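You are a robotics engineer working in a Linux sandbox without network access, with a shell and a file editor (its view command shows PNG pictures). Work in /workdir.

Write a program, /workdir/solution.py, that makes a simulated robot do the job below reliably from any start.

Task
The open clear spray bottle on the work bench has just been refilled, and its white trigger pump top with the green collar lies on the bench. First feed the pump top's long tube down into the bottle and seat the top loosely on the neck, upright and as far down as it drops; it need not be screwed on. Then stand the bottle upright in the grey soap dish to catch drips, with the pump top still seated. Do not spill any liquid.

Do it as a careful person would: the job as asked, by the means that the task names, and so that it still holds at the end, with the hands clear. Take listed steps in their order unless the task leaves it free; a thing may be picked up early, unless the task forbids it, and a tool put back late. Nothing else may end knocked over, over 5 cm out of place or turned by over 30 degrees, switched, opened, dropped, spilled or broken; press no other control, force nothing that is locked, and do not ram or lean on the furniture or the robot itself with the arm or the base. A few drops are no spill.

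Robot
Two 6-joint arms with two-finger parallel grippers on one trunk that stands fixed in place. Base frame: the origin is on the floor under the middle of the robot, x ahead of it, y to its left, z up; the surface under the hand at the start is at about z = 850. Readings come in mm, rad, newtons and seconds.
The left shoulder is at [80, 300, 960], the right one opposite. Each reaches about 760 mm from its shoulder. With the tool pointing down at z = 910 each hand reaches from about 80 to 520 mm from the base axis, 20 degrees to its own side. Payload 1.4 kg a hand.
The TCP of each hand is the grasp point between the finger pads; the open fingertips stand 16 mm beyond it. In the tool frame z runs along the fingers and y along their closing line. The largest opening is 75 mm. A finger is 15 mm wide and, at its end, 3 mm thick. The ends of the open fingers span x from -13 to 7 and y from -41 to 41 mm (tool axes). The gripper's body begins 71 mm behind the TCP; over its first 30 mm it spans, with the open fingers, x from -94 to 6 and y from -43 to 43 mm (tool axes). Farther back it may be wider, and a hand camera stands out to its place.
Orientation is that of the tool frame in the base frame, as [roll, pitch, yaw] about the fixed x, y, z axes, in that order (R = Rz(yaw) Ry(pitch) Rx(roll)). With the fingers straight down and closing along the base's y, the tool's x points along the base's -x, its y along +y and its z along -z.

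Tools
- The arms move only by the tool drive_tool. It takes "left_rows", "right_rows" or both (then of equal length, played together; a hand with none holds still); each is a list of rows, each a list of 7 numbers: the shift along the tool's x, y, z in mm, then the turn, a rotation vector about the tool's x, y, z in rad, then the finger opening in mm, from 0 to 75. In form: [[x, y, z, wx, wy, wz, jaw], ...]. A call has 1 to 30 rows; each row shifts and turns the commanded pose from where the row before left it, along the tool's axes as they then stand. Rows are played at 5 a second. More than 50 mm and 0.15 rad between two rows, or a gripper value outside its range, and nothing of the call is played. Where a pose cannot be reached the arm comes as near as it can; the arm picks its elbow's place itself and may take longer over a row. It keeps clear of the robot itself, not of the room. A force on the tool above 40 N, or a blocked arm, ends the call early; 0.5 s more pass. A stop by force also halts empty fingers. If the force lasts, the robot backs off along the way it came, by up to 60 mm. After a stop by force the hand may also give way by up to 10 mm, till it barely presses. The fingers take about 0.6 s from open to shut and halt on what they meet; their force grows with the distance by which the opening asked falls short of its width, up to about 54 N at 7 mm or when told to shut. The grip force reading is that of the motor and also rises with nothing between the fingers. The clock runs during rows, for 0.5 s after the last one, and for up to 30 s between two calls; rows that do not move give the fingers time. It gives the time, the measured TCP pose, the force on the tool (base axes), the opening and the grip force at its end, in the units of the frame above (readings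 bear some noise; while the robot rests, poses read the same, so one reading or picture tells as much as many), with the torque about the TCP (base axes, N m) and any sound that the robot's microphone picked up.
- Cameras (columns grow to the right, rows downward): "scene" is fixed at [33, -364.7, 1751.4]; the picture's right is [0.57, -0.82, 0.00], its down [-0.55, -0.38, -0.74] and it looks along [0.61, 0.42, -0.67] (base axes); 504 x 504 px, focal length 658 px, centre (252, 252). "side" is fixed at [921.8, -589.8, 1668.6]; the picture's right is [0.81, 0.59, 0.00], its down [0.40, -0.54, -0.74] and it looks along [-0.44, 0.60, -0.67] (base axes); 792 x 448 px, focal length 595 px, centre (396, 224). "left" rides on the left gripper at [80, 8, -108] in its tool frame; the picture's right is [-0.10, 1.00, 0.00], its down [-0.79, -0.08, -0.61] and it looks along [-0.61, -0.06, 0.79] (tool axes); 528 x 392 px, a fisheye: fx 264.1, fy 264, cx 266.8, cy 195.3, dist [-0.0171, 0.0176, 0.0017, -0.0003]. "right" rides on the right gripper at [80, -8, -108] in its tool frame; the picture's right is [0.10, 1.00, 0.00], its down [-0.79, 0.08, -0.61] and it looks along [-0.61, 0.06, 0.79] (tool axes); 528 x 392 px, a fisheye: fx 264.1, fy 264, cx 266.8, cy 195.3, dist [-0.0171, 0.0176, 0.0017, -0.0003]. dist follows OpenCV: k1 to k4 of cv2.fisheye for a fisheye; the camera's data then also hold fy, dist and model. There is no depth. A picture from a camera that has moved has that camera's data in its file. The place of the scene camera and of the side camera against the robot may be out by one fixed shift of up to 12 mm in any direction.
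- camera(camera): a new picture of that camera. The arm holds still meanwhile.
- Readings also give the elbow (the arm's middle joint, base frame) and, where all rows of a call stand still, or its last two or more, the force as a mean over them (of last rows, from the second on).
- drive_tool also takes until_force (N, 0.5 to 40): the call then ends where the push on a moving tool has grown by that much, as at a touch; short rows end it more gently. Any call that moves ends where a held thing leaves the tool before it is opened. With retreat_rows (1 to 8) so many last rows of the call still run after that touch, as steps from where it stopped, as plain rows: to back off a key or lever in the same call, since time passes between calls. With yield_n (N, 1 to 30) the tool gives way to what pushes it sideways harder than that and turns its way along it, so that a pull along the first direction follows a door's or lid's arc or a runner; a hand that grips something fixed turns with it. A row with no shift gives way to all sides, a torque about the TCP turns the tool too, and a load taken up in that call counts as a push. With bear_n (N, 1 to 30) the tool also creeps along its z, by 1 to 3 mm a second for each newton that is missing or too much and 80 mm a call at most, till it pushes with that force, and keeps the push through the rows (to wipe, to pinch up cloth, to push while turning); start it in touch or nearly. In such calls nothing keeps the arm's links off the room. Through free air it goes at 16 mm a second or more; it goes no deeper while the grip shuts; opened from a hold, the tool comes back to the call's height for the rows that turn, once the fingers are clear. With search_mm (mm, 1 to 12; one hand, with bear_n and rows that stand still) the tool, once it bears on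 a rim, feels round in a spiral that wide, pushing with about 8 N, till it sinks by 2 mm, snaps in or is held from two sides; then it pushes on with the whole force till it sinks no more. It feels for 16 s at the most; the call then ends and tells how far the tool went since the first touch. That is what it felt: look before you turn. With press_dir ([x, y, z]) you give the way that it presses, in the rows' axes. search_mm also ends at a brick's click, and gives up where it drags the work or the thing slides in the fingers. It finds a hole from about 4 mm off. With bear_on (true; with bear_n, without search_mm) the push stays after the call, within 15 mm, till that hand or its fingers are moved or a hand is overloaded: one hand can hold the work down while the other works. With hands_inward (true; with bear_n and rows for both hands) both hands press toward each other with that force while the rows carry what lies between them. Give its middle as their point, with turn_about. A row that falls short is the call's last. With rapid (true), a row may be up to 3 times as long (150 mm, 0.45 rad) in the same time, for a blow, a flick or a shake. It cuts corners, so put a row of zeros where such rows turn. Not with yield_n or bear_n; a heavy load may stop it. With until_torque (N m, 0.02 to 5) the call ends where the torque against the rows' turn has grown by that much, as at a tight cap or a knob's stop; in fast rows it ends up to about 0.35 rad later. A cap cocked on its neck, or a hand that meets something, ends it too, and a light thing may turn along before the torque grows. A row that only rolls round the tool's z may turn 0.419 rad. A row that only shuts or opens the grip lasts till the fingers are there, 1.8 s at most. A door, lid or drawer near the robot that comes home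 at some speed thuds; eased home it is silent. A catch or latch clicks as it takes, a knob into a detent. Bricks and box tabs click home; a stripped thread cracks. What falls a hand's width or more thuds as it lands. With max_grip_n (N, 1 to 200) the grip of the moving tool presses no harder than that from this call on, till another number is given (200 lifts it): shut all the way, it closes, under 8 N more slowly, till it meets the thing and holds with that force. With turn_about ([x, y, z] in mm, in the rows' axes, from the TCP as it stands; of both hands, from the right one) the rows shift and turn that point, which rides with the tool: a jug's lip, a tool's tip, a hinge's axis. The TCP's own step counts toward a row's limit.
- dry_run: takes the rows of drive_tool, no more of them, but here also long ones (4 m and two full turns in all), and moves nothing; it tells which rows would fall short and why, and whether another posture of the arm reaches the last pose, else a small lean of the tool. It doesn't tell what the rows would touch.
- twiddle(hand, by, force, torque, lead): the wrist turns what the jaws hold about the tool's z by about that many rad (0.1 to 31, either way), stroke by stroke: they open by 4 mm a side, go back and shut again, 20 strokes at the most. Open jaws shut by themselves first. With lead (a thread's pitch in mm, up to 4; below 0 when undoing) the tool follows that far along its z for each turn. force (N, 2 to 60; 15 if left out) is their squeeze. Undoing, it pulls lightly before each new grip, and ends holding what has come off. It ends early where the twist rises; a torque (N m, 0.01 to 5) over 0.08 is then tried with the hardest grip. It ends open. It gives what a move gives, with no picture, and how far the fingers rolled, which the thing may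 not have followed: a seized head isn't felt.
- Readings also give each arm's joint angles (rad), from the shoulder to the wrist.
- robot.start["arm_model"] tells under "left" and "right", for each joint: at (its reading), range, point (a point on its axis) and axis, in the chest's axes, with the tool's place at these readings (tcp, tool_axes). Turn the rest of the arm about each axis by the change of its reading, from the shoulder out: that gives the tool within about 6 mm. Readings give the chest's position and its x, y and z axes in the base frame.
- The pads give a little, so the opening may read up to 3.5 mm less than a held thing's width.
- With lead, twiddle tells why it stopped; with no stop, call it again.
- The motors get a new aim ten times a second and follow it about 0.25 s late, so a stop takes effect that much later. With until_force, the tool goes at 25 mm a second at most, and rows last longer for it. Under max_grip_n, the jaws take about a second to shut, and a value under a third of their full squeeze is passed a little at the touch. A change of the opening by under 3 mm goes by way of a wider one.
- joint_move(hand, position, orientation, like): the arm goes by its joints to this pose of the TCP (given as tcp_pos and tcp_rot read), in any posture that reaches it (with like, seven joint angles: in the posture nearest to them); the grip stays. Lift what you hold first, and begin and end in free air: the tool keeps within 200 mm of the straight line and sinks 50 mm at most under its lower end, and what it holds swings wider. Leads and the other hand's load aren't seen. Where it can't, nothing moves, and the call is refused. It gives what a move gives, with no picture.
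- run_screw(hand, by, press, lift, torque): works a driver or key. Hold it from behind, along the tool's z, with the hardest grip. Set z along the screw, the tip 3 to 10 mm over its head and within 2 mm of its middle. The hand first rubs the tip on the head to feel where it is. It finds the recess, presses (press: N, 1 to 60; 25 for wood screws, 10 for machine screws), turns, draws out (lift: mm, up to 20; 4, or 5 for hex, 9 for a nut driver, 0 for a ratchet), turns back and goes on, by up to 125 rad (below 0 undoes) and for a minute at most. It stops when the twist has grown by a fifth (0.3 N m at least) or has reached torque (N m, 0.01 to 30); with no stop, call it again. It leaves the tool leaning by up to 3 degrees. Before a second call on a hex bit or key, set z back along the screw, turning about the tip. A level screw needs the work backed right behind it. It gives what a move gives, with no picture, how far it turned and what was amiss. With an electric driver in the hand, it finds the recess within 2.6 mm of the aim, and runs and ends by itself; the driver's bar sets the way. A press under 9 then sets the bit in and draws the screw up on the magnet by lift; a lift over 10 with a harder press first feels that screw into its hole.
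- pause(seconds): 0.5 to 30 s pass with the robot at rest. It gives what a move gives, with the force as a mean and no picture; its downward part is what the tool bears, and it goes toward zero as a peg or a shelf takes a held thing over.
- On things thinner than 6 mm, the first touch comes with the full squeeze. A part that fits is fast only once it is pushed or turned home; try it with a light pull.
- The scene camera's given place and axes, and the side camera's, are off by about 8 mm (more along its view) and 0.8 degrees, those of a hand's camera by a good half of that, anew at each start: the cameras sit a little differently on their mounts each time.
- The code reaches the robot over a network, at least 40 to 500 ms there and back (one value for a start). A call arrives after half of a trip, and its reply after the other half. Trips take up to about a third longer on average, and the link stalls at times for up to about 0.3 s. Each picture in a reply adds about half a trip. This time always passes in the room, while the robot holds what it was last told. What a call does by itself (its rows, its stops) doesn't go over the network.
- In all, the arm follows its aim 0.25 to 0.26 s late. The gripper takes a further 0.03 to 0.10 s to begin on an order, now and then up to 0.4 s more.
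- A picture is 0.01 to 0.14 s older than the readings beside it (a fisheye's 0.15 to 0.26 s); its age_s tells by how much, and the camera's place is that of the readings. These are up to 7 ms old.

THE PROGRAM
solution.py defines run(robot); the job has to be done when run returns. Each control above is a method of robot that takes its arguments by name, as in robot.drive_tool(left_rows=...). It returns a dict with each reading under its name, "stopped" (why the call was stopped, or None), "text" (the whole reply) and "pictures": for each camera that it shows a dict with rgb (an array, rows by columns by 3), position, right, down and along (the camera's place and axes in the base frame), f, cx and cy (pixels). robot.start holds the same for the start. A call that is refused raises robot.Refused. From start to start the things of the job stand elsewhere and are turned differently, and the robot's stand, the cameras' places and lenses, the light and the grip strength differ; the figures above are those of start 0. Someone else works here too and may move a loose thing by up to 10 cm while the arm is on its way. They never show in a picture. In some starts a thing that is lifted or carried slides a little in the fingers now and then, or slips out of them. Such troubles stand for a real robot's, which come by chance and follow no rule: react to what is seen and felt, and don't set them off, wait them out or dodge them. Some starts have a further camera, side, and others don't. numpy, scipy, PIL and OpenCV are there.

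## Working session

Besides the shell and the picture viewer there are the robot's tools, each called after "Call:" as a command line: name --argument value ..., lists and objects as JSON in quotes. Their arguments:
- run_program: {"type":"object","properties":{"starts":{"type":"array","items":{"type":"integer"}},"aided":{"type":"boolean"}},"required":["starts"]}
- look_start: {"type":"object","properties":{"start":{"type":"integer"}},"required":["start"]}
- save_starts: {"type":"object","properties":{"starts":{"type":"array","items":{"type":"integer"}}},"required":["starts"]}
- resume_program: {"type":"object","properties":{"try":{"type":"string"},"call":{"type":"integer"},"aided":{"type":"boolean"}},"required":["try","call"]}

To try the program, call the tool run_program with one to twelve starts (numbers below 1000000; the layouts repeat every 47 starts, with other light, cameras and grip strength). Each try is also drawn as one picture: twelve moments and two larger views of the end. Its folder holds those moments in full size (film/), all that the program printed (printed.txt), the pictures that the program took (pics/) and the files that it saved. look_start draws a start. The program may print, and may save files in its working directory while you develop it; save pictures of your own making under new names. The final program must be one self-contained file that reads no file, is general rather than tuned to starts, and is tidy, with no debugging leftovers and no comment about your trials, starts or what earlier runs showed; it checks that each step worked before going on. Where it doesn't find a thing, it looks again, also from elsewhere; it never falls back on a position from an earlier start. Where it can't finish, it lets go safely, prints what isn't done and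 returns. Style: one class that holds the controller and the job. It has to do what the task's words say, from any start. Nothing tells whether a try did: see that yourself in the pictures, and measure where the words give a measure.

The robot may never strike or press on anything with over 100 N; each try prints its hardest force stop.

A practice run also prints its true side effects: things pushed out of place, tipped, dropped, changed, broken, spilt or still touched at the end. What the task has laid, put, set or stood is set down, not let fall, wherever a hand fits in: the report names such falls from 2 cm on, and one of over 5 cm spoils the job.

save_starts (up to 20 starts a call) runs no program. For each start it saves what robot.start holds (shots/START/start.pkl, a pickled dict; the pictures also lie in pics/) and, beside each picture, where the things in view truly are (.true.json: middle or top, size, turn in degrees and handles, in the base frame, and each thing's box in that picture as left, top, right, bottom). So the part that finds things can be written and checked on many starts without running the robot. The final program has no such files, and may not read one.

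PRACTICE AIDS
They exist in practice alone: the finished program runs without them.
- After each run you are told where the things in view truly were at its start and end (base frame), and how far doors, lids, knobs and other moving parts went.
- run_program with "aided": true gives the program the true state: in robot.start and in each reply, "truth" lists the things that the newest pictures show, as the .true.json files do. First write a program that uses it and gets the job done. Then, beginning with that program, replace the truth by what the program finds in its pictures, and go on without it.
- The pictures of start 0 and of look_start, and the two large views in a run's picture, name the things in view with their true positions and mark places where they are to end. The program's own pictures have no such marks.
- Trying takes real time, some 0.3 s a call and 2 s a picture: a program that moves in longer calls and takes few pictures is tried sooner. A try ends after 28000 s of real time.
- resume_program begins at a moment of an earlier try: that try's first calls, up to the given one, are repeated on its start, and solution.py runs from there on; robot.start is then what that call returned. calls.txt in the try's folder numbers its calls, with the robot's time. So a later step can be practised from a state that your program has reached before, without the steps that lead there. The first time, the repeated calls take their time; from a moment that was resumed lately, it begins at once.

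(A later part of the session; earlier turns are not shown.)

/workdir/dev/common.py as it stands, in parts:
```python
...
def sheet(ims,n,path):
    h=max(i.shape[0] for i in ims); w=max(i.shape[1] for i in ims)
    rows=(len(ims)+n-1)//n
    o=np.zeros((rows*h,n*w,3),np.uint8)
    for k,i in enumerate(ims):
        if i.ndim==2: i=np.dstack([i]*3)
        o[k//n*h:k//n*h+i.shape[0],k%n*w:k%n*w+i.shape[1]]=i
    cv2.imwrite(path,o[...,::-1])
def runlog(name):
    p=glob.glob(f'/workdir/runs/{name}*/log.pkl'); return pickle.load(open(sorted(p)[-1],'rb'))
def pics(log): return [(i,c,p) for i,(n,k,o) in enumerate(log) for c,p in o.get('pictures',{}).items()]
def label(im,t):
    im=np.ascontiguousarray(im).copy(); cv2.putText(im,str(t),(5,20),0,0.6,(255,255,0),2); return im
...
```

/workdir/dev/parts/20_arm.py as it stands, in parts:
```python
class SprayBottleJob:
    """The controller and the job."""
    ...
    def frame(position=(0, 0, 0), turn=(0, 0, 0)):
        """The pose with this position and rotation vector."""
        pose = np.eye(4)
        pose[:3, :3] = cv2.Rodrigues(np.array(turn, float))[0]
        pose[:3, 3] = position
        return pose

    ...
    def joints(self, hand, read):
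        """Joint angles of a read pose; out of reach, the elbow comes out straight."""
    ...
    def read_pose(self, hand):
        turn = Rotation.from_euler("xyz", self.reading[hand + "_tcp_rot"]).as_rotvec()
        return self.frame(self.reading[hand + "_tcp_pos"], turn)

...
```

View /workdir/dev/a.png

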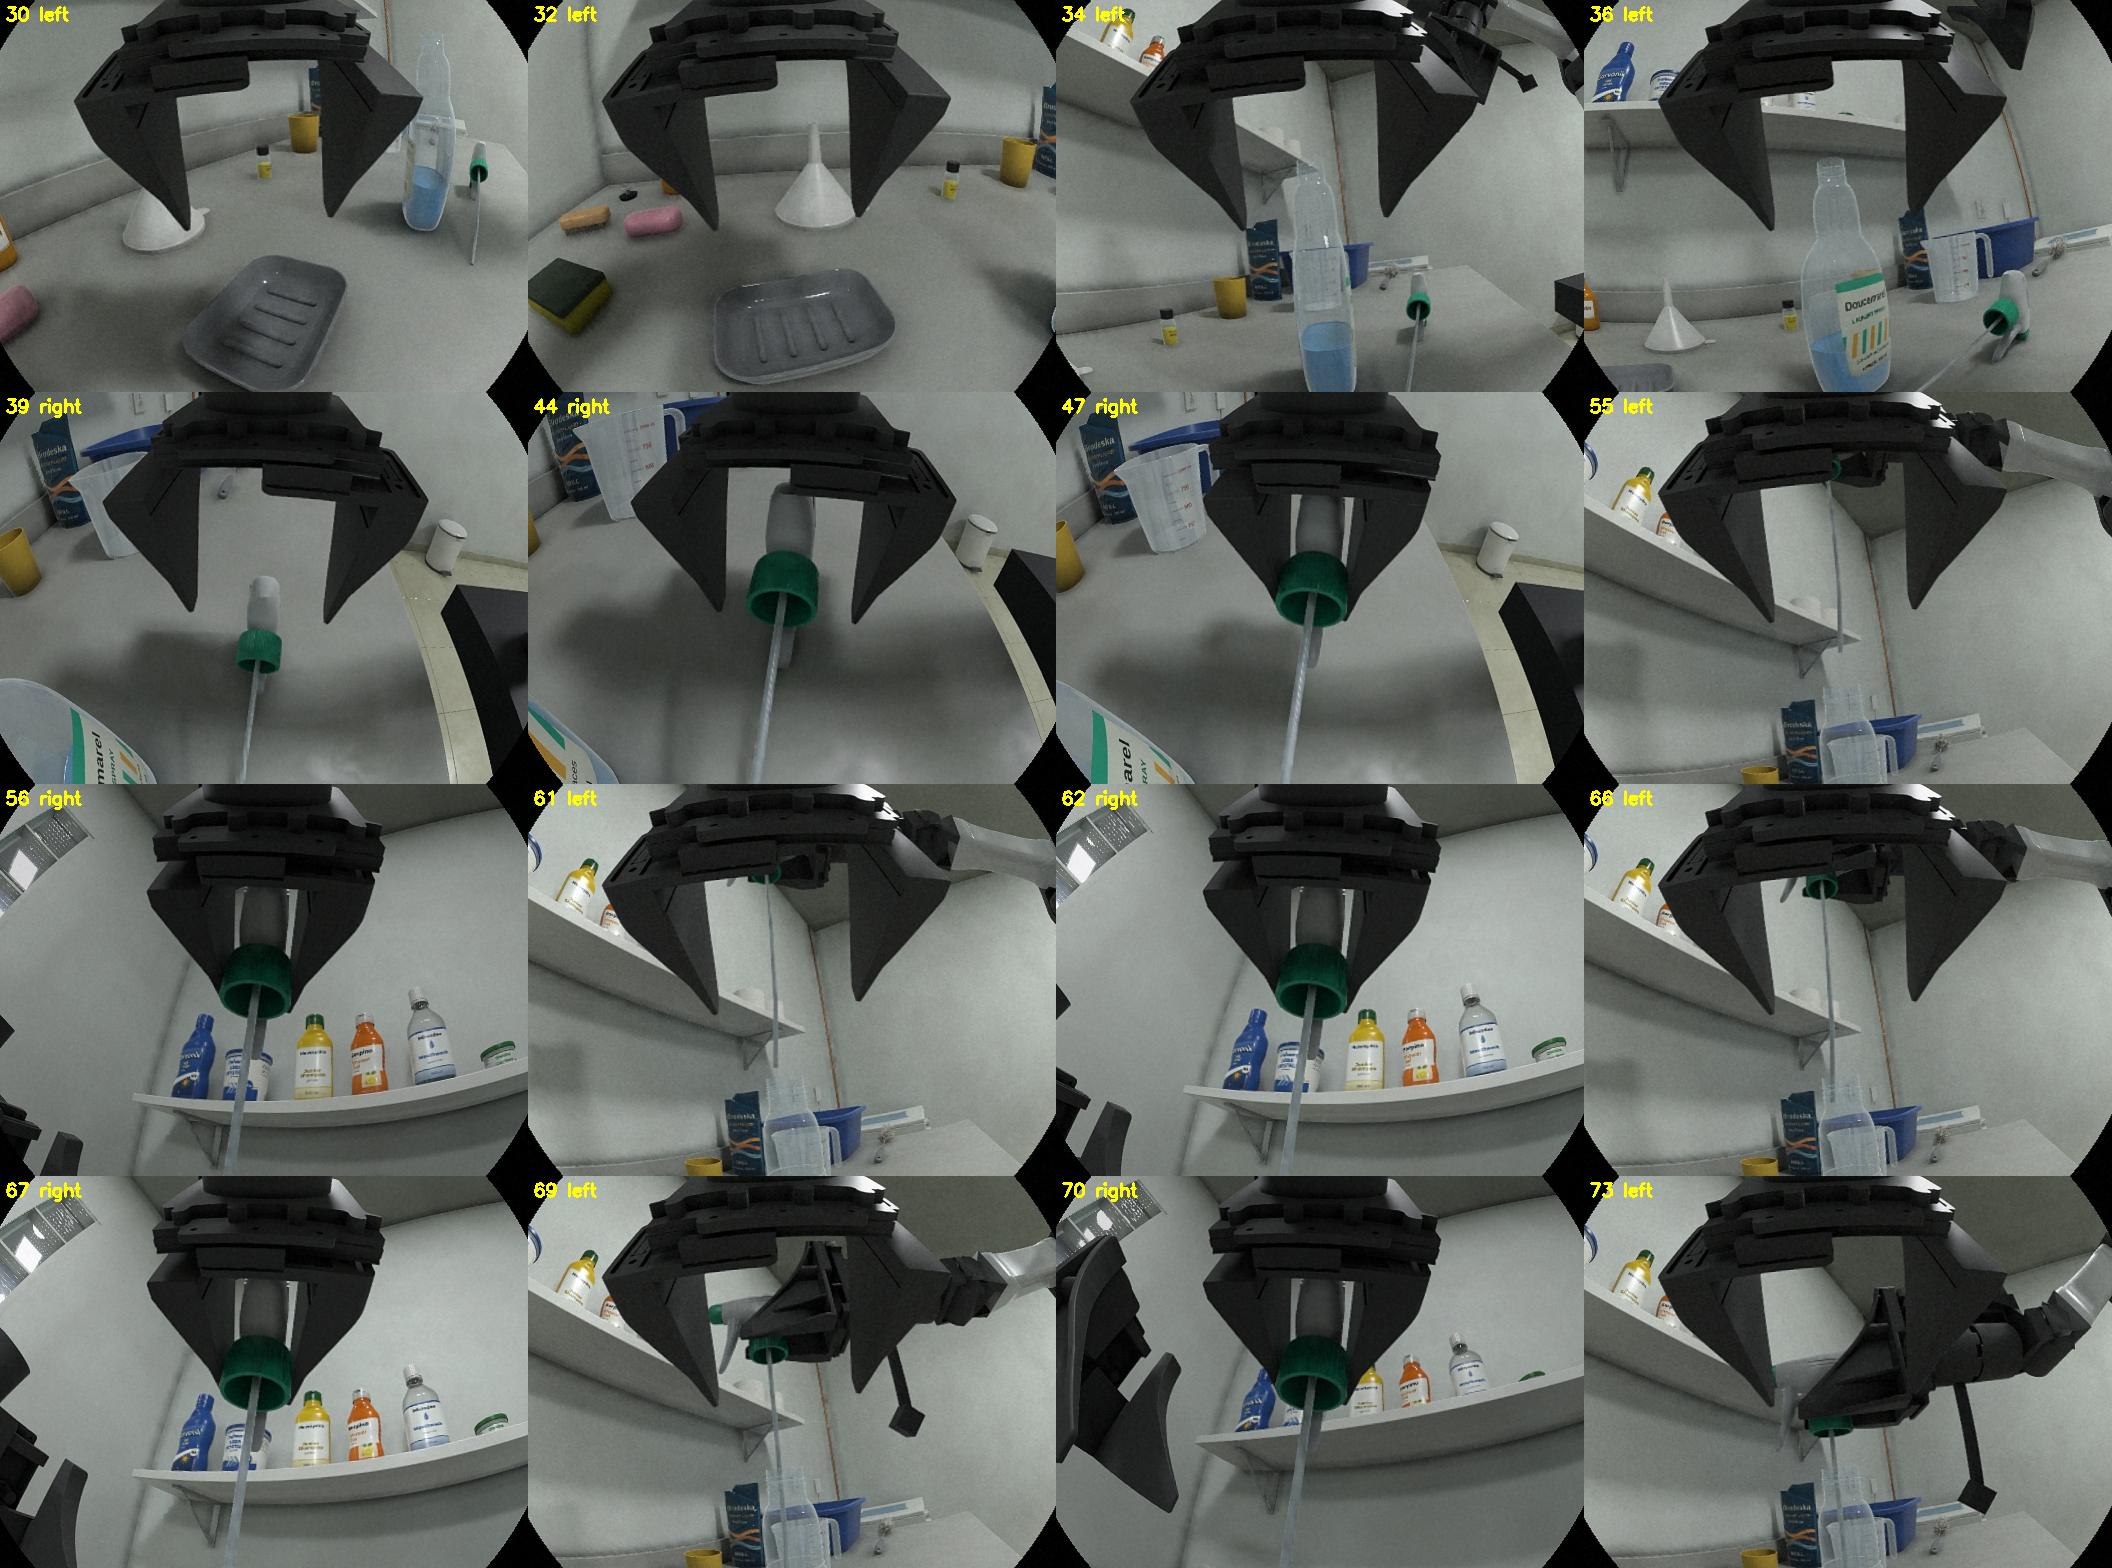

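```bash
cd /workdir/dev; cat > t5.py <<'E'
from common import *
L=runlog('007_start41'); P=pics(L)
Q=[(i,c,p) for i,c,p in P if i in (74,78,79,83,84,106,107,161,162,165,166,169,172,181,182,190)]
sheet([label(p['rgb'][::-1,::-1],f'{i} {c}') for i,c,p in Q],4,'a.png')
E
python3 t5.py; cut -c1-200 ../runs/007_start41/dbg.txt | sed -n 12,70p; python3 -c "
from common import *
L=runlog('007_start41')
print(L[166][2]['truth'])"
```

```text
54 go left 1.0121508645331099 (np.float64(7.947597745427789), np.float64(0.01569682394364492))
56 in hand [  0.   -0.   -1.   -0.6   0.    1.   -0.    2.6   1.   -0.    0.  -12.8]
60 466 top [ -4.7  -3.6 466.5] [-0.2  0.3 57. ] tool [ -4.9  -2.7 466.9] bottle [  0.   0. 119.] 0 F [0.3, -0.4, -2.0]
65 440 top [ -3.9  -1.9 439.3] [-0.4 -0.2 57. ] tool [ -3.6  -2.4 439.7] bottle [  0.   0. 119.] 0 F [1.7, 1.7, 1.4]
68 350 top [ -0.2  -1.8 349.4] [-0.2  0.  57. ] tool [ -0.1  -0.7 349.7] bottle [  0.   0. 119.] 0 F [3.6, 0.2, 3.1]
72 280 top [  0.6  -1.3 280.5] [-0.  -0.2 57. ] tool [  0.4   0.2 280.8] bottle [  0.   0. 119.] 0 F [0.1, -0.2, 0.9]
77 255 top [  0.1  -1.3 255.1] [-0.7 -0.3 57. ] tool [ -0.2   0.1 255.8] bottle [  0.   0. 119.] 0 F [-1.2, -0.4, 1.0]
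80 ('above', 0, 0) top [ -0.1  -1.3 255.2] [-0.5 -0.3 57. ] tool [ -0.1  -0.  255.1] bottle [  0.   0. 119.] 0 F [-2.6, -1.0, -0.5]
81 249 top [  0.9  -1.  253. ] [-0.5 -0.2 57. ] tool [  0.9   1.  252.9] bottle [  0.   0. 119.] 0 F [0.1, -1.0, 2.4]
82 243 top [  0.8  -0.5 253. ] [-1.8 -0.4 57. ] tool [  1.   -0.3 252.8] bottle [  0.   0. 119.] 0 F [-0.2, 0.1, 2.2]
90 ('above', 2, 0) top [  2.3  -0.3 252.9] [ 0.4  0.3 57. ] tool [  1.7   1.5 252.9] bottle [  0.   0. 119.] 0 F [2.5, 0.1, -2.3]
91 249 top [  1.9  -1.  253.3] [-0.6  0.1 57. ] tool [  1.5   0.8 252.7] bottle [  0.   0. 119.] 0 F [1.8, -0.5, 1.9]
92 243 top [  1.5  -1.3 253.1] [-1.6 -0.3 57. ] tool [  1.1   0.6 252.6] bottle [  0.   0. 119.] 0 F [-1.0, 0.1, 2.3]
100 ('above', -2, 0) top [ -2.7  -1.3 251.2] [ 0.5  0.3 57. ] tool [ -2.3  -1.5 251.4] bottle [  0.   0. 119.] 0 F [2.4, 1.1, 2.6]
101 249 top [ -3.2  -1.6 250.4] [-0.3  0.1 57. ] tool [ -3.1  -1.  250.5] bottle [  0.   0. 119.] 0 F [1.8, 1.0, 1.8]
102 243 top [ -2.1  -1.3 247.2] [-0.5 -0.3 57. ] tool [ -1.8  -0.9 246.7] bottle [  0.   0. 119.] 0 F [0.2, -0.3, 2.1]
103 236 top [ -2.4  -1.  236.5] [-0.  -0.1 57. ] tool [ -1.9  -0.7 236.3] bottle [  1.   0. 119.] 0 F [-0.3, -0.1, 2.5]
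104 230 top [ -2.5  -1.2 236.8] [ 0.  -0.1 57. ] tool [ -2.1  -0.8 236.1] bottle [  1.   1. 119.] 0 F [-0.8, 1.0, 2.7]
105 226 top [ -2.5  -1.2 236.8] [ 0.  -0.1 57. ] tool [ -1.5  -0.8 235.6] bottle [  1.   1. 119.] 0 F [0.4, -0.3, 5.6]
113 ('above', 0, 2) top [ -1.6   0.6 255.4] [ 2.   1.1 57. ] tool [ -1.7   1.9 256. ] bottle [ -2.   0. 138.] 2 F [0.9, 0.2, -1.9]
114 249 top [ -1.    0.9 258.9] [ 0.3  0.7 57. ] tool [ -0.9   1.8 259.3] bottle [  1.   1. 141.] 1 F [0.1, 0.4, -0.4]
121 ('above', 0, -2) top [  1.2  -1.4 254.6] [ 1.9  1.1 57. ] tool [  1.6  -1.9 255.2] bottle [  1.  -2. 137.] 2 F [-2.0, 0.0, -1.9]
122 249 top [  1.2  -1.8 252.5] [ 1.3  0.8 57. ] tool [  1.8  -1.8 252.9] bottle [  1.  -2. 135.] 2 F [0.1, 0.8, -0.3]
123 243 top [  1.2  -1.8 240.6] [ 1.6  0.8 57. ] tool [  1.8  -1.7 240.9] bottle [  1.  -2. 123.] 2 F [-1.8, 0.9, -1.1]
124 236 top [  0.7  -3.1 237.3] [ 1.5  0.7 57. ] tool [  0.9  -2.2 237.7] bottle [  1.  -3. 120.] 2 F [-0.7, 0.9, 0.4]
125 230 top [  1.3  -3.1 237.3] [ 0.6  0.8 57. ] tool [  1.2  -1.5 237.3] bottle [  3.  -3. 119.] 1 F [-1.0, -1.2, 0.7]
126 226 top [  1.8  -2.6 237.4] [-0.4  0.3 57. ] tool [  2.4  -1.9 236.9] bottle [  6.  -2. 119.] 1 F [1.0, 1.2, 2.9]
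134 ('above', 4, 0) top [  3.7   1.6 254.6] [ 1.5  0.9 57. ] tool [  3.5   2.1 255.5] bottle [  3.   1. 137.] 2 F [1.9, 0.3, -3.7]
135 249 top [  4.    1.6 258.4] [ 0.5  1.  57. ] tool [  4.1   2.  258.8] bottle [  6.   2. 140.] 1 F [2.5, 1.2, -1.7]
143 ('above', 0, -4) top [  2.7  -4.4 255.1] [ 1.5  0.9 57. ] tool [  3.3  -3.8 255.3] bottle [  3.  -5. 137.] 2 F [0.7, 0.3, -2.1]
144 249 top [  2.   -4.4 253.2] [ 1.3  0.9 57. ] tool [  2.6  -4.1 253.7] bottle [  3.  -5. 135.] 2 F [-0.8, -0.2, -1.4]
145 243 top [  1.2  -3.8 245. ] [ 1.3  0.8 57. ] tool [  1.4  -3.3 245.3] bottle [  2.  -4. 127.] 2 F [-0.2, 0.1, -0.3]
146 236 top [  2.4  -3.8 237.3] [ 1.4  0.8 57. ] tool [  2.8  -3.  237.7] bottle [  3.  -4. 120.] 2 F [0.3, 0.6, 0.7]
147 230 top [  2.8  -3.6 237.1] [ 0.2  0.8 57. ] tool [  3.1  -2.7 237.1] bottle [  5.  -3. 119.] 1 F [0.9, 0.6, 0.7]
148 226 top [  2.2  -3.7 237.2] [-0.8  0.2 57. ] tool [  2.7  -3.9 236.5] bottle [  6.  -3. 119.] 1 F [-2.6, -0.4, 2.0]
156 ('above', 0, 0) top [ -0.3  -0.4 255.3] [ 1.5  0.9 57. ] tool [ -0.    0.2 256.7] bottle [  0.  -1. 138.] 2 F [0.1, 0.1, -3.5]
157 249 top [  0.6  -0.1 261.6] [-0.2  0.5 57. ] tool [  1.1   0.  262.2] bottle [  4.   0. 144.] 1 F [1.4, -0.3, -0.1]
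160 open top [  2.6  -6.8 236.5] [-0.  0. 57.] tool [  2.6   0.2 273.1] bottle [  6.  -5. 119.] 0 F [1.4, 0.0, -1.3]
163 back top [  2.6  -6.8 236.5] [-0.  0. 57.] tool [-75.8 -41.1 271.1] bottle [  6.  -5. 119.] 0 F [3.8, 1.5, 1.0]
167 go right 0.0876688490088473 (np.float64(12.74797218470834), np.float64(0.10388370145586813))
168 go left 0.9833488819710616 (np.float64(6.085802816771432), np.float64(0.009917064622909243))
173 grip top [  1.3  -7.5 236.8] [-0.3 -0.3 57. ] tool [-216.1  -80.9  305.1] bottle [  5.  -5. 119.] 0 F [-0.3, 0.3, -2.7]
173 39.6
174 lift top [  0.4  -8.1 238.7] [ 4.  -3.6 56.7] tool [-216.1  -80.9  305.2] bottle [ -4.   1. 121.] 5 F [0.0, 1.0, -2.3]
174 [-4.   3.2  4.7]
180 over top [ -1.4  -7.8 279.5] [-0.  0. 57.] tool [-252.1 -327.9  305.4] bottle [  2.  -6. 161.] 0 F [-0.2, -1.2, -1.7]
183 down top [ -2.3  -7.6 276.5] [-1.7  0.3 57. ] tool [-252.1 -327.9  305.4] bottle [  5.  -7. 159.] 2 F [-0.1, -1.0, -1.7]
183 [ 0.7 -0.2 -1.9] [1.9, 0.7, 0.3]
184 down top [ -0.2  -8.1 261.1] [-2.   0.4 57. ] tool [-252.1 -327.9  305.4] bottle [  7.  -7. 144.] 2 F [-1.2, -0.5, -1.7]
184 [  2.1  -1.4 -17.9] [-2.5, 0.7, -0.7]
185 down top [ -1.3  -8.1 261.2] [-2.5  0.6 56.9] tool [-252.1 -328.   305.5] bottle [  7.  -8. 144.] 3 F [-0.2, -0.7, -1.5]
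185 [  2.2  -1.5 -18.4] [-1.1, 0.7, 2.2]
186 down top [ -1.8  -8.  261. ] [-3.   1.1 56.9] tool [-252.1 -328.   305.5] bottle [  7.  -8. 144.] 3 F [-0.9, -0.2, -1.0]
186 [  2.   -1.6 -18.9] [1.5, 0.6, 5.1]
187 down top [ -2.1  -8.  261. ] [-3.1  1.1 56.9] tool [-252.2 -328.   305.5] bottle [  7.  -9. 144.] 3 F [-0.2, -0.9, -0.8]
187 [  1.8  -1.7 -20. ] [-0.2, 0.1, 5.9]
188 open top [ 12.4  13.2 259.4] [ 0.5  6.2 56.7] tool [-252.2 -328.   305.6] bottle [ 14.   2. 142.] 6 F [-0.4, 0.5, -1.7]
189 back top [-65.1  39.9 238. ] [-18.4   6.2  53.6] tool [-252.2 -327.9  305.6] bottle [-25.  29. 128.] 20 F [-0.8, 0.1, -0.8]
[{'name': 'spray head', 'centre': [557.0, -144.0, 1003.0], 'size': [81.0, 34.0, 275.0], 'yaw': 28.0, 'tilt': 0, 'foot_top_z': [866.0, 1141.0]}, {'name': 'spray bottle', 'centre': [557.0, -144.0, 969.0], 'size': [95.0, 53.0, 238.0], 'yaw': -69.0, 'tilt': 0, 'foot_top_z': [850.0, 1088.0]}, {'name': 'soap dish', 'centre': [587.0, 108.0, 862.0], 'size': [125.0, 90.0, 24.0], 'yaw': -78.0, 'tilt': 0, 'foot_top_z': [850.0, 874.0]}, {'name': 'trigger', 'centre': [586.0, -128.0, 1093.0], 'handles': [[592.0, -125.0, 1076.0]], 'moves': 'turns', 'axis': [-0.48, 0.88, 0.0], 'pivot': [583.0, -130.0, 1116.0], 'now': -0.0, 'shut_open': [0.0, 19.0]}, {'name': 'spray nozzle', 'centre': [599.0, -121.0, 1124.0], 'handles': [[600.0, -121.0, 1124.0]], 'moves': 'turns', 'axis': [0.88, 0.48, 0.0], 'pivot': [593.0, -124.0, 1124.0], 'now': 90.0, 'shut_open': [0.0, 90.0]}, {'name': 'vial cap', 'centre': [820.0, -150.0, 904.0], 'size': [22.0, 22.0, 16.0], 'yaw': -90.0, 'tilt': 0, 'foot_top_z': [896.0, 912.0]}, {'name': 'middle bench drawer', 'centre': [471.0, -220.0, 712.0], 'handles': [[256.0, -220.0, 740.0]], 'moves': 'slides', 'axis': [-1.0, 0.0, 0.0], 'now': 0.0, 'shut_open': [0.0,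 340.0]}, {'name': 'oil vial', 'centre': [820.0, -150.0, 879.0], 'size': [27.0, 27.0, 58.0], 'yaw': -90.0, 'tilt': 0, 'foot_top_z': [850.0, 908.0]}, {'name': 'funnel', 'centre': [800.0, 70.0, 912.0], 'size': [135.0, 115.0, 125.0], 'yaw': -90.0, 'tilt': 0, 'foot_top_z': [850.0, 975.0]}, {'name': 'measuring jug', 'centre': [690.0, -510.0, 922.0], 'size': [173.0, 120.0, 145.0], 'yaw': -120.0, 'tilt': 0, 'foot_top_z': [850.0, 995.0], 'handles': [[649.0, -579.0, 930.0]]}]
```

View /workdir/dev/a.png

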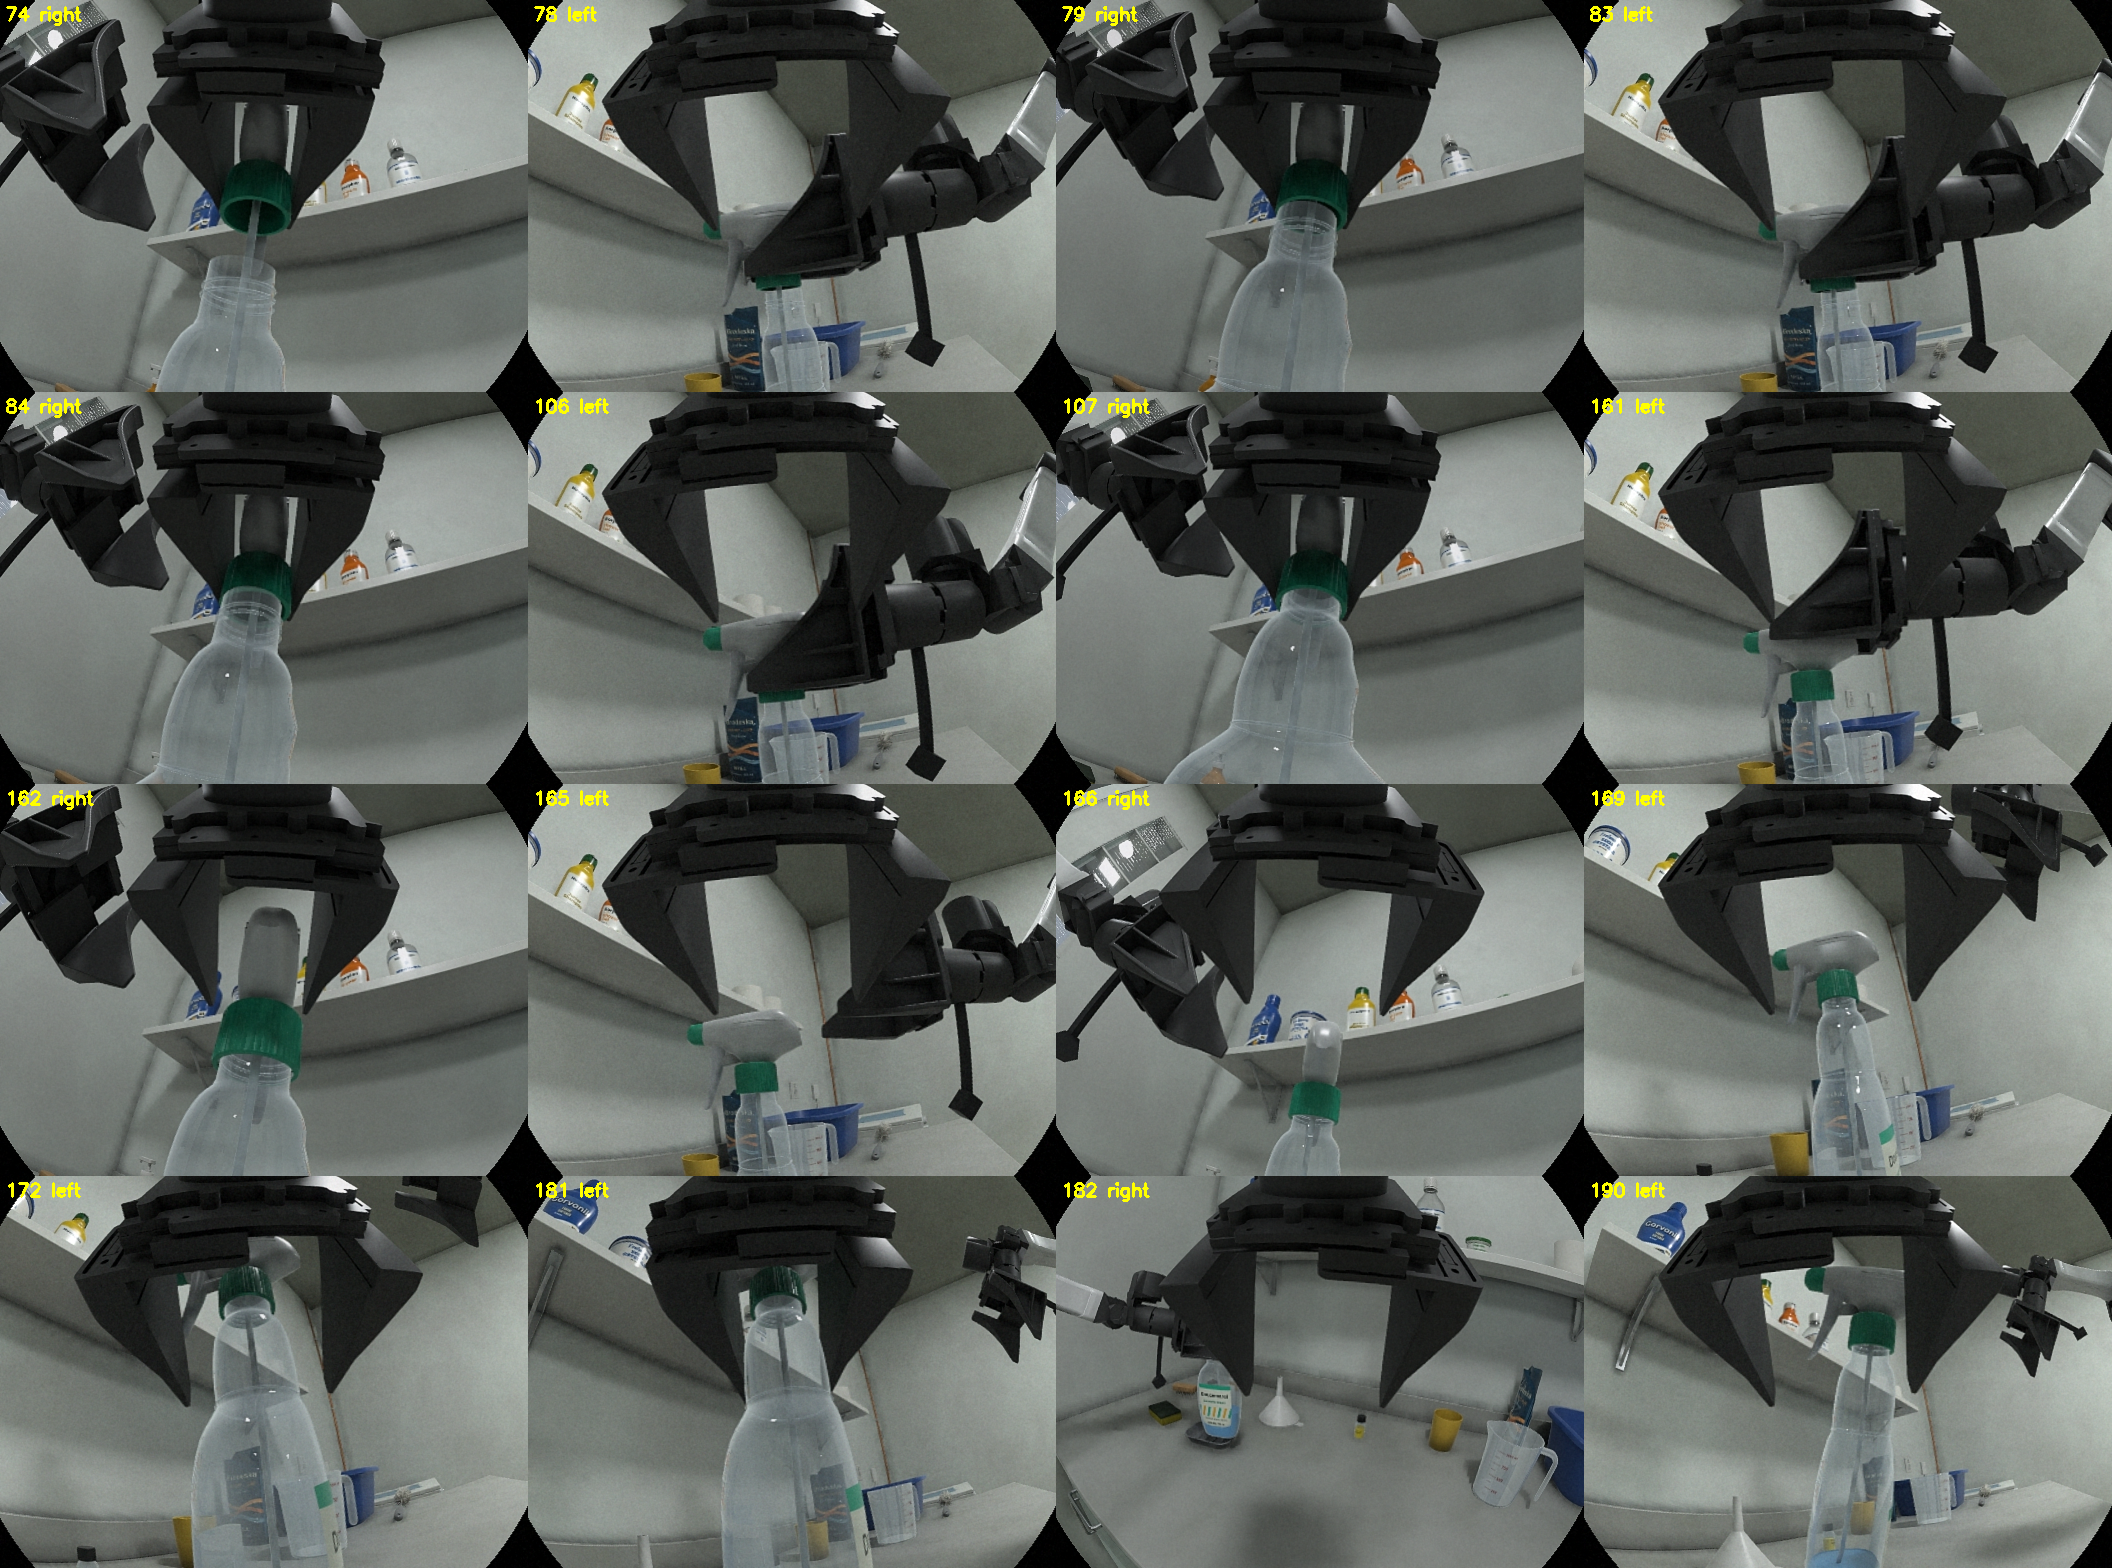

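```bash
cd /workdir/dev
cat > lib.py <<'E'
from common import *
import types
def build(*pats):
    src=''.join(open(f).read() for p in pats for f in sorted(glob.glob('/workdir/dev/parts/'+p+'*')))
    m=types.ModuleType('sol'); open('/tmp/sol_build.py','w').write(src); exec(compile(src,'/tmp/sol_build.py','exec'),m.__dict__); return m
class Fake:
    def __init__(s,start): s.start=start
    class Refused(Exception): pass
E
cat > t6.py <<'E'
from lib import *
import matplotlib
E
python3 t6.py; cat > t6.py <<'E'
from lib import *
S=build('10','20')
for name in ('007_start41','007_start88'):
  L=runlog(name)
  for h in ('right',):
    j=S.SprayBottleJob(Fake(L[0][2])); cmd=j.read_pose(h); q0=j.joints(h,cmd); c0=q0
    print(name,h)
    for i,(n,k,o) in enumerate(L):
        if n!='drive_tool' or h+'_rows' not in k: continue
        for r in k[h+'_rows']: cmd=cmd@j.frame(r[:3],r[3:6])
        j.reading=o; q=j.joints(h,j.read_pose(h)); c=j.joints(h,cmd)
        if i<(101 if name.endswith('41') else 28): print('%3d'%i,'dc',' '.join('%6.2f'%v for v in np.degrees(c-c0)),'| dq',' '.join('%6.2f'%v for v in np.degrees(q-q0)),'| lag',' '.join('%5.2f'%v for v in np.degrees(c-q)))
        q0=q;c0=c
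E
python3 t6.py
```

```text
007_start41 right
  1 dc   0.02 -12.89 -10.05  22.94   0.00   0.02 | dq  -0.14 -12.51  -9.44  22.46   0.11  -0.14 | lag  0.17 -0.39 -0.61  0.48 -0.11  0.17
  2 dc -31.63 -11.30  -6.46 -17.45  35.16 -39.76 | dq -31.31 -11.36  -6.58 -16.86  34.55 -39.50 | lag -0.15 -0.32 -0.49 -0.12  0.50 -0.10
  5 dc  14.86  -2.04 -30.52  19.31 -19.16 -14.25 | dq  14.34  -2.14 -30.77  18.85 -18.28 -14.24 | lag  0.37 -0.22 -0.24  0.34 -0.38 -0.11
  8 dc  23.19   5.81 -20.75   7.61  -5.29  46.68 | dq  22.61   5.85 -21.38   8.03  -4.52  46.04 | lag  0.94 -0.26  0.40 -0.09 -1.15  0.53
 11 dc -18.37   8.40  -0.51 -15.05  13.01  45.55 | dq -17.36   8.03  -0.18 -14.69  11.64  45.67 | lag -0.07  0.12  0.07 -0.45  0.23  0.42
 14 dc  28.15   1.37  22.41  -6.03 -18.01  -4.08 | dq  27.72   1.33  22.21  -6.17 -17.10  -3.52 | lag  0.37  0.16  0.27 -0.32 -0.68 -0.14
 17 dc  25.05  -8.81  30.32 -15.14 -49.12   6.95 | dq  25.08  -8.22  30.02 -15.26 -49.24   6.21 | lag  0.34 -0.43  0.57 -0.20 -0.56  0.60
 20 dc  10.92  -8.99   5.96  -5.22   9.55 -63.24 | dq  10.83  -9.06   5.95  -4.88   9.02 -62.38 | lag  0.43 -0.36  0.59 -0.54 -0.03 -0.26
 23 dc -18.11  28.58 -43.99  34.64  16.14  52.39 | dq -17.54  27.48 -42.44  33.35  15.80  51.68 | lag -0.14  0.74 -0.96  0.76  0.31  0.46
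 26 dc -19.29 -12.13   9.77  -0.23  19.87 -34.37 | dq -19.56 -11.27   8.62   0.11  19.95 -33.78 | lag  0.13 -0.11  0.19  0.42  0.23 -0.13
 38 dc -10.99  35.02  -8.58   8.14 -13.45  97.94 | dq -10.80  34.45  -8.06   8.39 -12.58  97.34 | lag -0.07  0.46 -0.33  0.17 -0.63  0.46
 40 dc  -2.22   0.81  17.05 -17.97  -0.65  -1.73 | dq  -2.12   0.84  16.03 -17.26  -0.73  -1.27 | lag -0.16  0.42  0.70 -0.54 -0.56  0.00
 41 dc  -0.09  -0.04   1.02  -0.72   0.07  -0.46 | dq   0.03  -0.08   1.65  -1.17  -0.11   0.01 | lag -0.29  0.47  0.07 -0.08 -0.38 -0.46
 42 dc  -0.13   0.05  -0.63   0.46   0.18  -0.46 | dq  -0.27   0.36  -0.64   0.57   0.08  -0.56 | lag -0.15  0.16  0.08 -0.19 -0.27 -0.37
 43 dc   0.14  -0.31   0.01  -0.11   0.10   0.09 | dq   0.09  -0.06   0.11  -0.25  -0.01  -0.17 | lag -0.09 -0.09 -0.02 -0.06 -0.15 -0.10
 45 dc   0.00   0.00   0.00   0.00   0.00   0.00 | dq  -0.01  -0.02   0.01   0.04  -0.01  -0.12 | lag -0.08 -0.07 -0.03 -0.10 -0.14  0.01
 46 dc   1.94  -0.89 -14.77  15.78   0.15   2.30 | dq   1.47  -0.21 -14.36  15.55   0.06   1.86 | lag  0.38 -0.74 -0.43  0.13 -0.05  0.45
 48 dc -20.26 -35.51  -5.40 -14.32  41.28 -74.05 | dq -19.59 -35.45  -6.12 -13.24  40.63 -73.37 | lag -0.28 -0.81  0.29 -0.96  0.60 -0.24
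 49 dc  15.76 -13.78  17.88 -39.46 -10.44 -20.35 | dq  15.19 -14.22  17.64 -39.23  -9.27 -20.34 | lag  0.28 -0.36  0.53 -1.19 -0.58 -0.24
 50 dc  14.71  31.99 -29.82  -3.19  -5.01  -0.24 | dq  14.64  31.22 -28.62  -4.03  -5.36  -0.07 | lag  0.35  0.41 -0.66 -0.34 -0.23 -0.42
 51 dc   0.07   0.77  -1.20   0.84   0.35  -0.18 | dq   0.03   1.12  -2.00   0.95   0.20  -0.15 | lag  0.40  0.06  0.14 -0.45 -0.07 -0.45
 52 dc   0.04  -0.34   0.81  -0.11   0.15  -0.03 | dq   0.13   0.01   0.53   0.12   0.32  -0.14 | lag  0.31 -0.30  0.42 -0.68 -0.24 -0.34
 53 dc  -0.08  -0.36   0.28  -0.23  -0.17   0.11 | dq  -0.08  -0.04   0.09  -0.04   0.02   0.03 | lag  0.31 -0.61  0.61 -0.87 -0.43 -0.25
 57 dc   0.23  -2.31   8.57  -6.81  -1.15  -0.32 | dq   0.23  -2.08   8.77  -6.61  -1.33  -0.18 | lag  0.31 -0.83  0.41 -1.07 -0.26 -0.39
 58 dc   0.06  -0.35   0.05  -0.45   0.06  -0.10 | dq   0.12  -0.25   0.22  -0.39  -0.06  -0.01 | lag  0.25 -0.94  0.24 -1.13 -0.14 -0.48
 59 dc  -0.06  -0.10  -0.17  -0.06   0.12  -0.09 | dq  -0.03  -0.06   0.15  -0.21   0.09   0.03 | lag  0.22 -0.97 -0.08 -0.98 -0.10 -0.60
 60 dc  -0.03  -0.04  -0.32   0.15   0.03  -0.12 | dq  -0.00  -0.13  -0.35   0.18  -0.01  -0.46 | lag  0.19 -0.88 -0.05 -1.01 -0.07 -0.26
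 63 dc   0.01  -3.20  10.75  -7.47  -0.00   0.34 | dq   0.06  -3.24   9.95  -7.30  -0.10   0.09 | lag  0.14 -0.84  0.75 -1.18  0.03 -0.02
 64 dc  -0.04   0.04   0.80  -0.17   0.10   0.25 | dq   0.01  -0.08   1.08  -0.46   0.27   0.20 | lag  0.08 -0.72  0.47 -0.89 -0.14  0.03
 65 dc  -0.06   0.12  -0.28   0.29  -0.17   0.05 | dq  -0.20  -0.09   0.27  -0.29   0.14   0.05 | lag  0.23 -0.51 -0.09 -0.30 -0.45  0.03
 68 dc   0.26  -4.36  25.76 -21.16  -0.44  -0.00 | dq   0.22  -4.21  25.60 -21.10  -0.46  -0.01 | lag  0.27 -0.66  0.07 -0.37 -0.44  0.04
 71 dc   0.08   1.20  14.69 -15.95  -0.02   0.01 | dq   0.20   0.13  14.55 -15.94  -0.18   0.02 | lag  0.15  0.40  0.21 -0.38 -0.28  0.03
 72 dc  -0.12   1.07   0.14  -0.01   0.16  -0.01 | dq  -0.06   1.10  -0.07   0.15  -0.02  -0.01 | lag  0.09  0.37  0.42 -0.54 -0.10  0.04
 75 dc  -0.06   1.40   4.50  -5.89   0.18   0.01 | dq  -0.07   1.36   4.50  -5.37   0.07  -0.00 | lag  0.10  0.40  0.41 -1.06  0.01  0.05
 76 dc   0.01   0.03  -0.00  -0.52   0.11   0.01 | dq   0.00  -0.00   0.09  -0.21   0.06   0.04 | lag  0.11  0.44  0.32 -1.37  0.06  0.03
 77 dc   0.01   0.03  -0.09  -0.32   0.05  -0.03 | dq   0.04  -0.02   0.08  -0.77   0.03  -0.05 | lag  0.08  0.49  0.15 -0.92  0.09  0.05
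 80 dc  -0.03   0.05  -0.17   0.45   0.03   0.03 | dq  -0.01   0.05   0.11  -0.17  -0.05  -0.01 | lag  0.05  0.49 -0.14 -0.31  0.17  0.09
 81 dc  -0.02   0.43   0.67  -0.77   0.08   0.03 | dq   0.09   0.42   0.07  -0.51  -0.08   0.20 | lag -0.06  0.50  0.47 -0.56  0.33 -0.08
 82 dc  -0.11   0.47   1.53  -1.65   0.16  -0.17 | dq  -0.18   0.18   1.18  -2.78   0.14  -0.01 | lag  0.01  0.79  0.82  0.57  0.35 -0.23
 85 dc   0.15  -0.19  -1.99   3.96  -0.06  -0.15 | dq   0.01  -0.01  -0.79   1.70   0.15  -0.07 | lag  0.16  0.62 -0.38  2.82  0.14 -0.32
 86 dc   0.14  -0.17  -1.20   2.26  -0.21  -0.09 | dq   0.16  -0.03  -1.10   2.40  -0.06   0.00 | lag  0.14  0.47 -0.48  2.68 -0.01 -0.40
 87 dc  -0.02  -0.14  -0.10  -0.15  -0.15  -0.09 | dq  -0.00   0.02  -0.37   0.72  -0.00  -0.01 | lag  0.12  0.31 -0.20  1.81 -0.16 -0.47
 88 dc  -0.02  -0.16   0.28  -0.86  -0.15  -0.07 | dq  -0.07  -0.01   0.05  -0.10  -0.05   0.02 | lag  0.17  0.17  0.03  1.04 -0.26 -0.56
 89 dc   0.05  -0.15   0.23  -0.77  -0.10  -0.09 | dq   0.05  -0.00  -0.06   0.11  -0.05  -0.13 | lag  0.17  0.02  0.32  0.16 -0.31 -0.52
 90 dc   0.00  -0.14   0.29  -0.88  -0.05   0.04 | dq   0.05  -0.02   0.20  -0.44   0.00  -0.08 | lag  0.12 -0.10  0.40 -0.28 -0.36 -0.40
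 91 dc  -0.05   0.30   1.04  -1.82  -0.05   0.12 | dq  -0.01   0.03   0.94  -1.95  -0.21  -0.03 | lag  0.08  0.18  0.50 -0.15 -0.21 -0.24
 92 dc  -0.04   0.73   1.03  -1.25   0.15   0.15 | dq   0.01   0.04   0.84  -1.79  -0.05   0.03 | lag  0.03  0.88  0.69  0.39 -0.01 -0.12
 95 dc  -0.21  -1.00  -0.78   3.20   0.37   0.13 | dq  -0.13  -0.16  -0.16   0.72   0.19   0.04 | lag -0.05  0.04  0.07  2.87  0.18 -0.03
 96 dc  -0.08  -0.84  -0.62   2.48   0.18   0.08 | dq  -0.14  -0.78  -0.56   2.78   0.29  -0.01 | lag  0.01 -0.02  0.01  2.57  0.07  0.07
 97 dc   0.06  -0.06  -0.06  -0.30  -0.11   0.10 | dq   0.11  -0.05  -0.03   0.15  -0.17   0.04 | lag -0.04 -0.02 -0.03  2.12  0.13  0.12
 98 dc  -0.05  -0.01  -0.03  -0.45   0.06   0.06 | dq  -0.04   0.02  -0.24   0.53  -0.02  -0.01 | lag -0.05 -0.05  0.18  1.14  0.21  0.19
 99 dc  -0.01  -0.02   0.21  -0.98   0.08   0.07 | dq  -0.04  -0.00   0.04  -0.08   0.16   0.18 | lag -0.02 -0.06  0.35  0.24  0.13  0.08
100 dc   0.03  -0.02   0.17  -0.90  -0.08  -0.11 | dq  -0.05   0.02   0.29  -0.30  -0.01   0.03 | lag  0.05 -0.10  0.22 -0.36  0.06 -0.06
007_start88 right
  1 dc  -0.05 -12.89 -10.05  22.94  -0.00  -0.05 | dq  -0.17 -12.30  -9.62  22.38  -0.00   0.00 | lag  0.12 -0.59 -0.43  0.56  0.00 -0.05
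  2 dc -31.10 -11.27  -6.48 -17.57  35.05 -39.70 | dq -30.73 -12.15  -5.80 -17.18  34.46 -39.35 | lag -0.25  0.28 -1.11  0.18  0.59 -0.40
  5 dc  14.86  -2.04 -30.52  19.31 -19.16 -14.25 | dq  14.22  -2.03 -31.31  19.35 -17.98 -14.57 | lag  0.39  0.27 -0.32  0.14 -0.59 -0.08
  8 dc  23.19   5.81 -20.75   7.61  -5.29  46.68 | dq  23.66   6.13 -20.92   7.30  -5.69  46.49 | lag -0.08 -0.05 -0.15  0.45 -0.19  0.12
 11 dc -18.37   8.40  -0.51 -15.05  13.01  45.55 | dq -18.47   8.31  -0.75 -13.93  12.85  45.12 | lag  0.03  0.04  0.09 -0.67 -0.03  0.55
 14 dc  28.15   1.37  22.41  -6.03 -18.01  -4.08 | dq  28.34   1.26  21.92  -6.22 -17.85  -3.21 | lag -0.16  0.15  0.58 -0.49 -0.19 -0.32
 17 dc  25.05  -8.81  30.32 -15.14 -49.12   6.95 | dq  24.97  -8.22  30.34 -15.32 -49.22   6.64 | lag -0.08 -0.44  0.55 -0.31 -0.09 -0.00
 20 dc  10.92  -8.99   5.96  -5.22   9.55 -63.24 | dq  10.73  -9.48   6.48  -5.29   9.05 -62.72 | lag  0.11  0.05  0.04 -0.24  0.40 -0.52
 23 dc -18.11  28.58 -43.99  34.64  16.14  52.39 | dq -17.95  28.36 -43.61  34.10  16.27  51.23 | lag -0.05  0.26 -0.34  0.30  0.27  0.63
 26 dc -19.29 -12.13   9.77  -0.23  19.87 -34.37 | dq -19.12 -12.18  10.12  -0.82  19.77 -33.45 | lag -0.22  0.31 -0.68  0.88  0.38 -0.28Traceback (most recent call last):
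  File "/workdir/dev/t6.py", line 2, in <module>
    import matplotlib
ModuleNotFoundError: No module named 'matplotlib'
```

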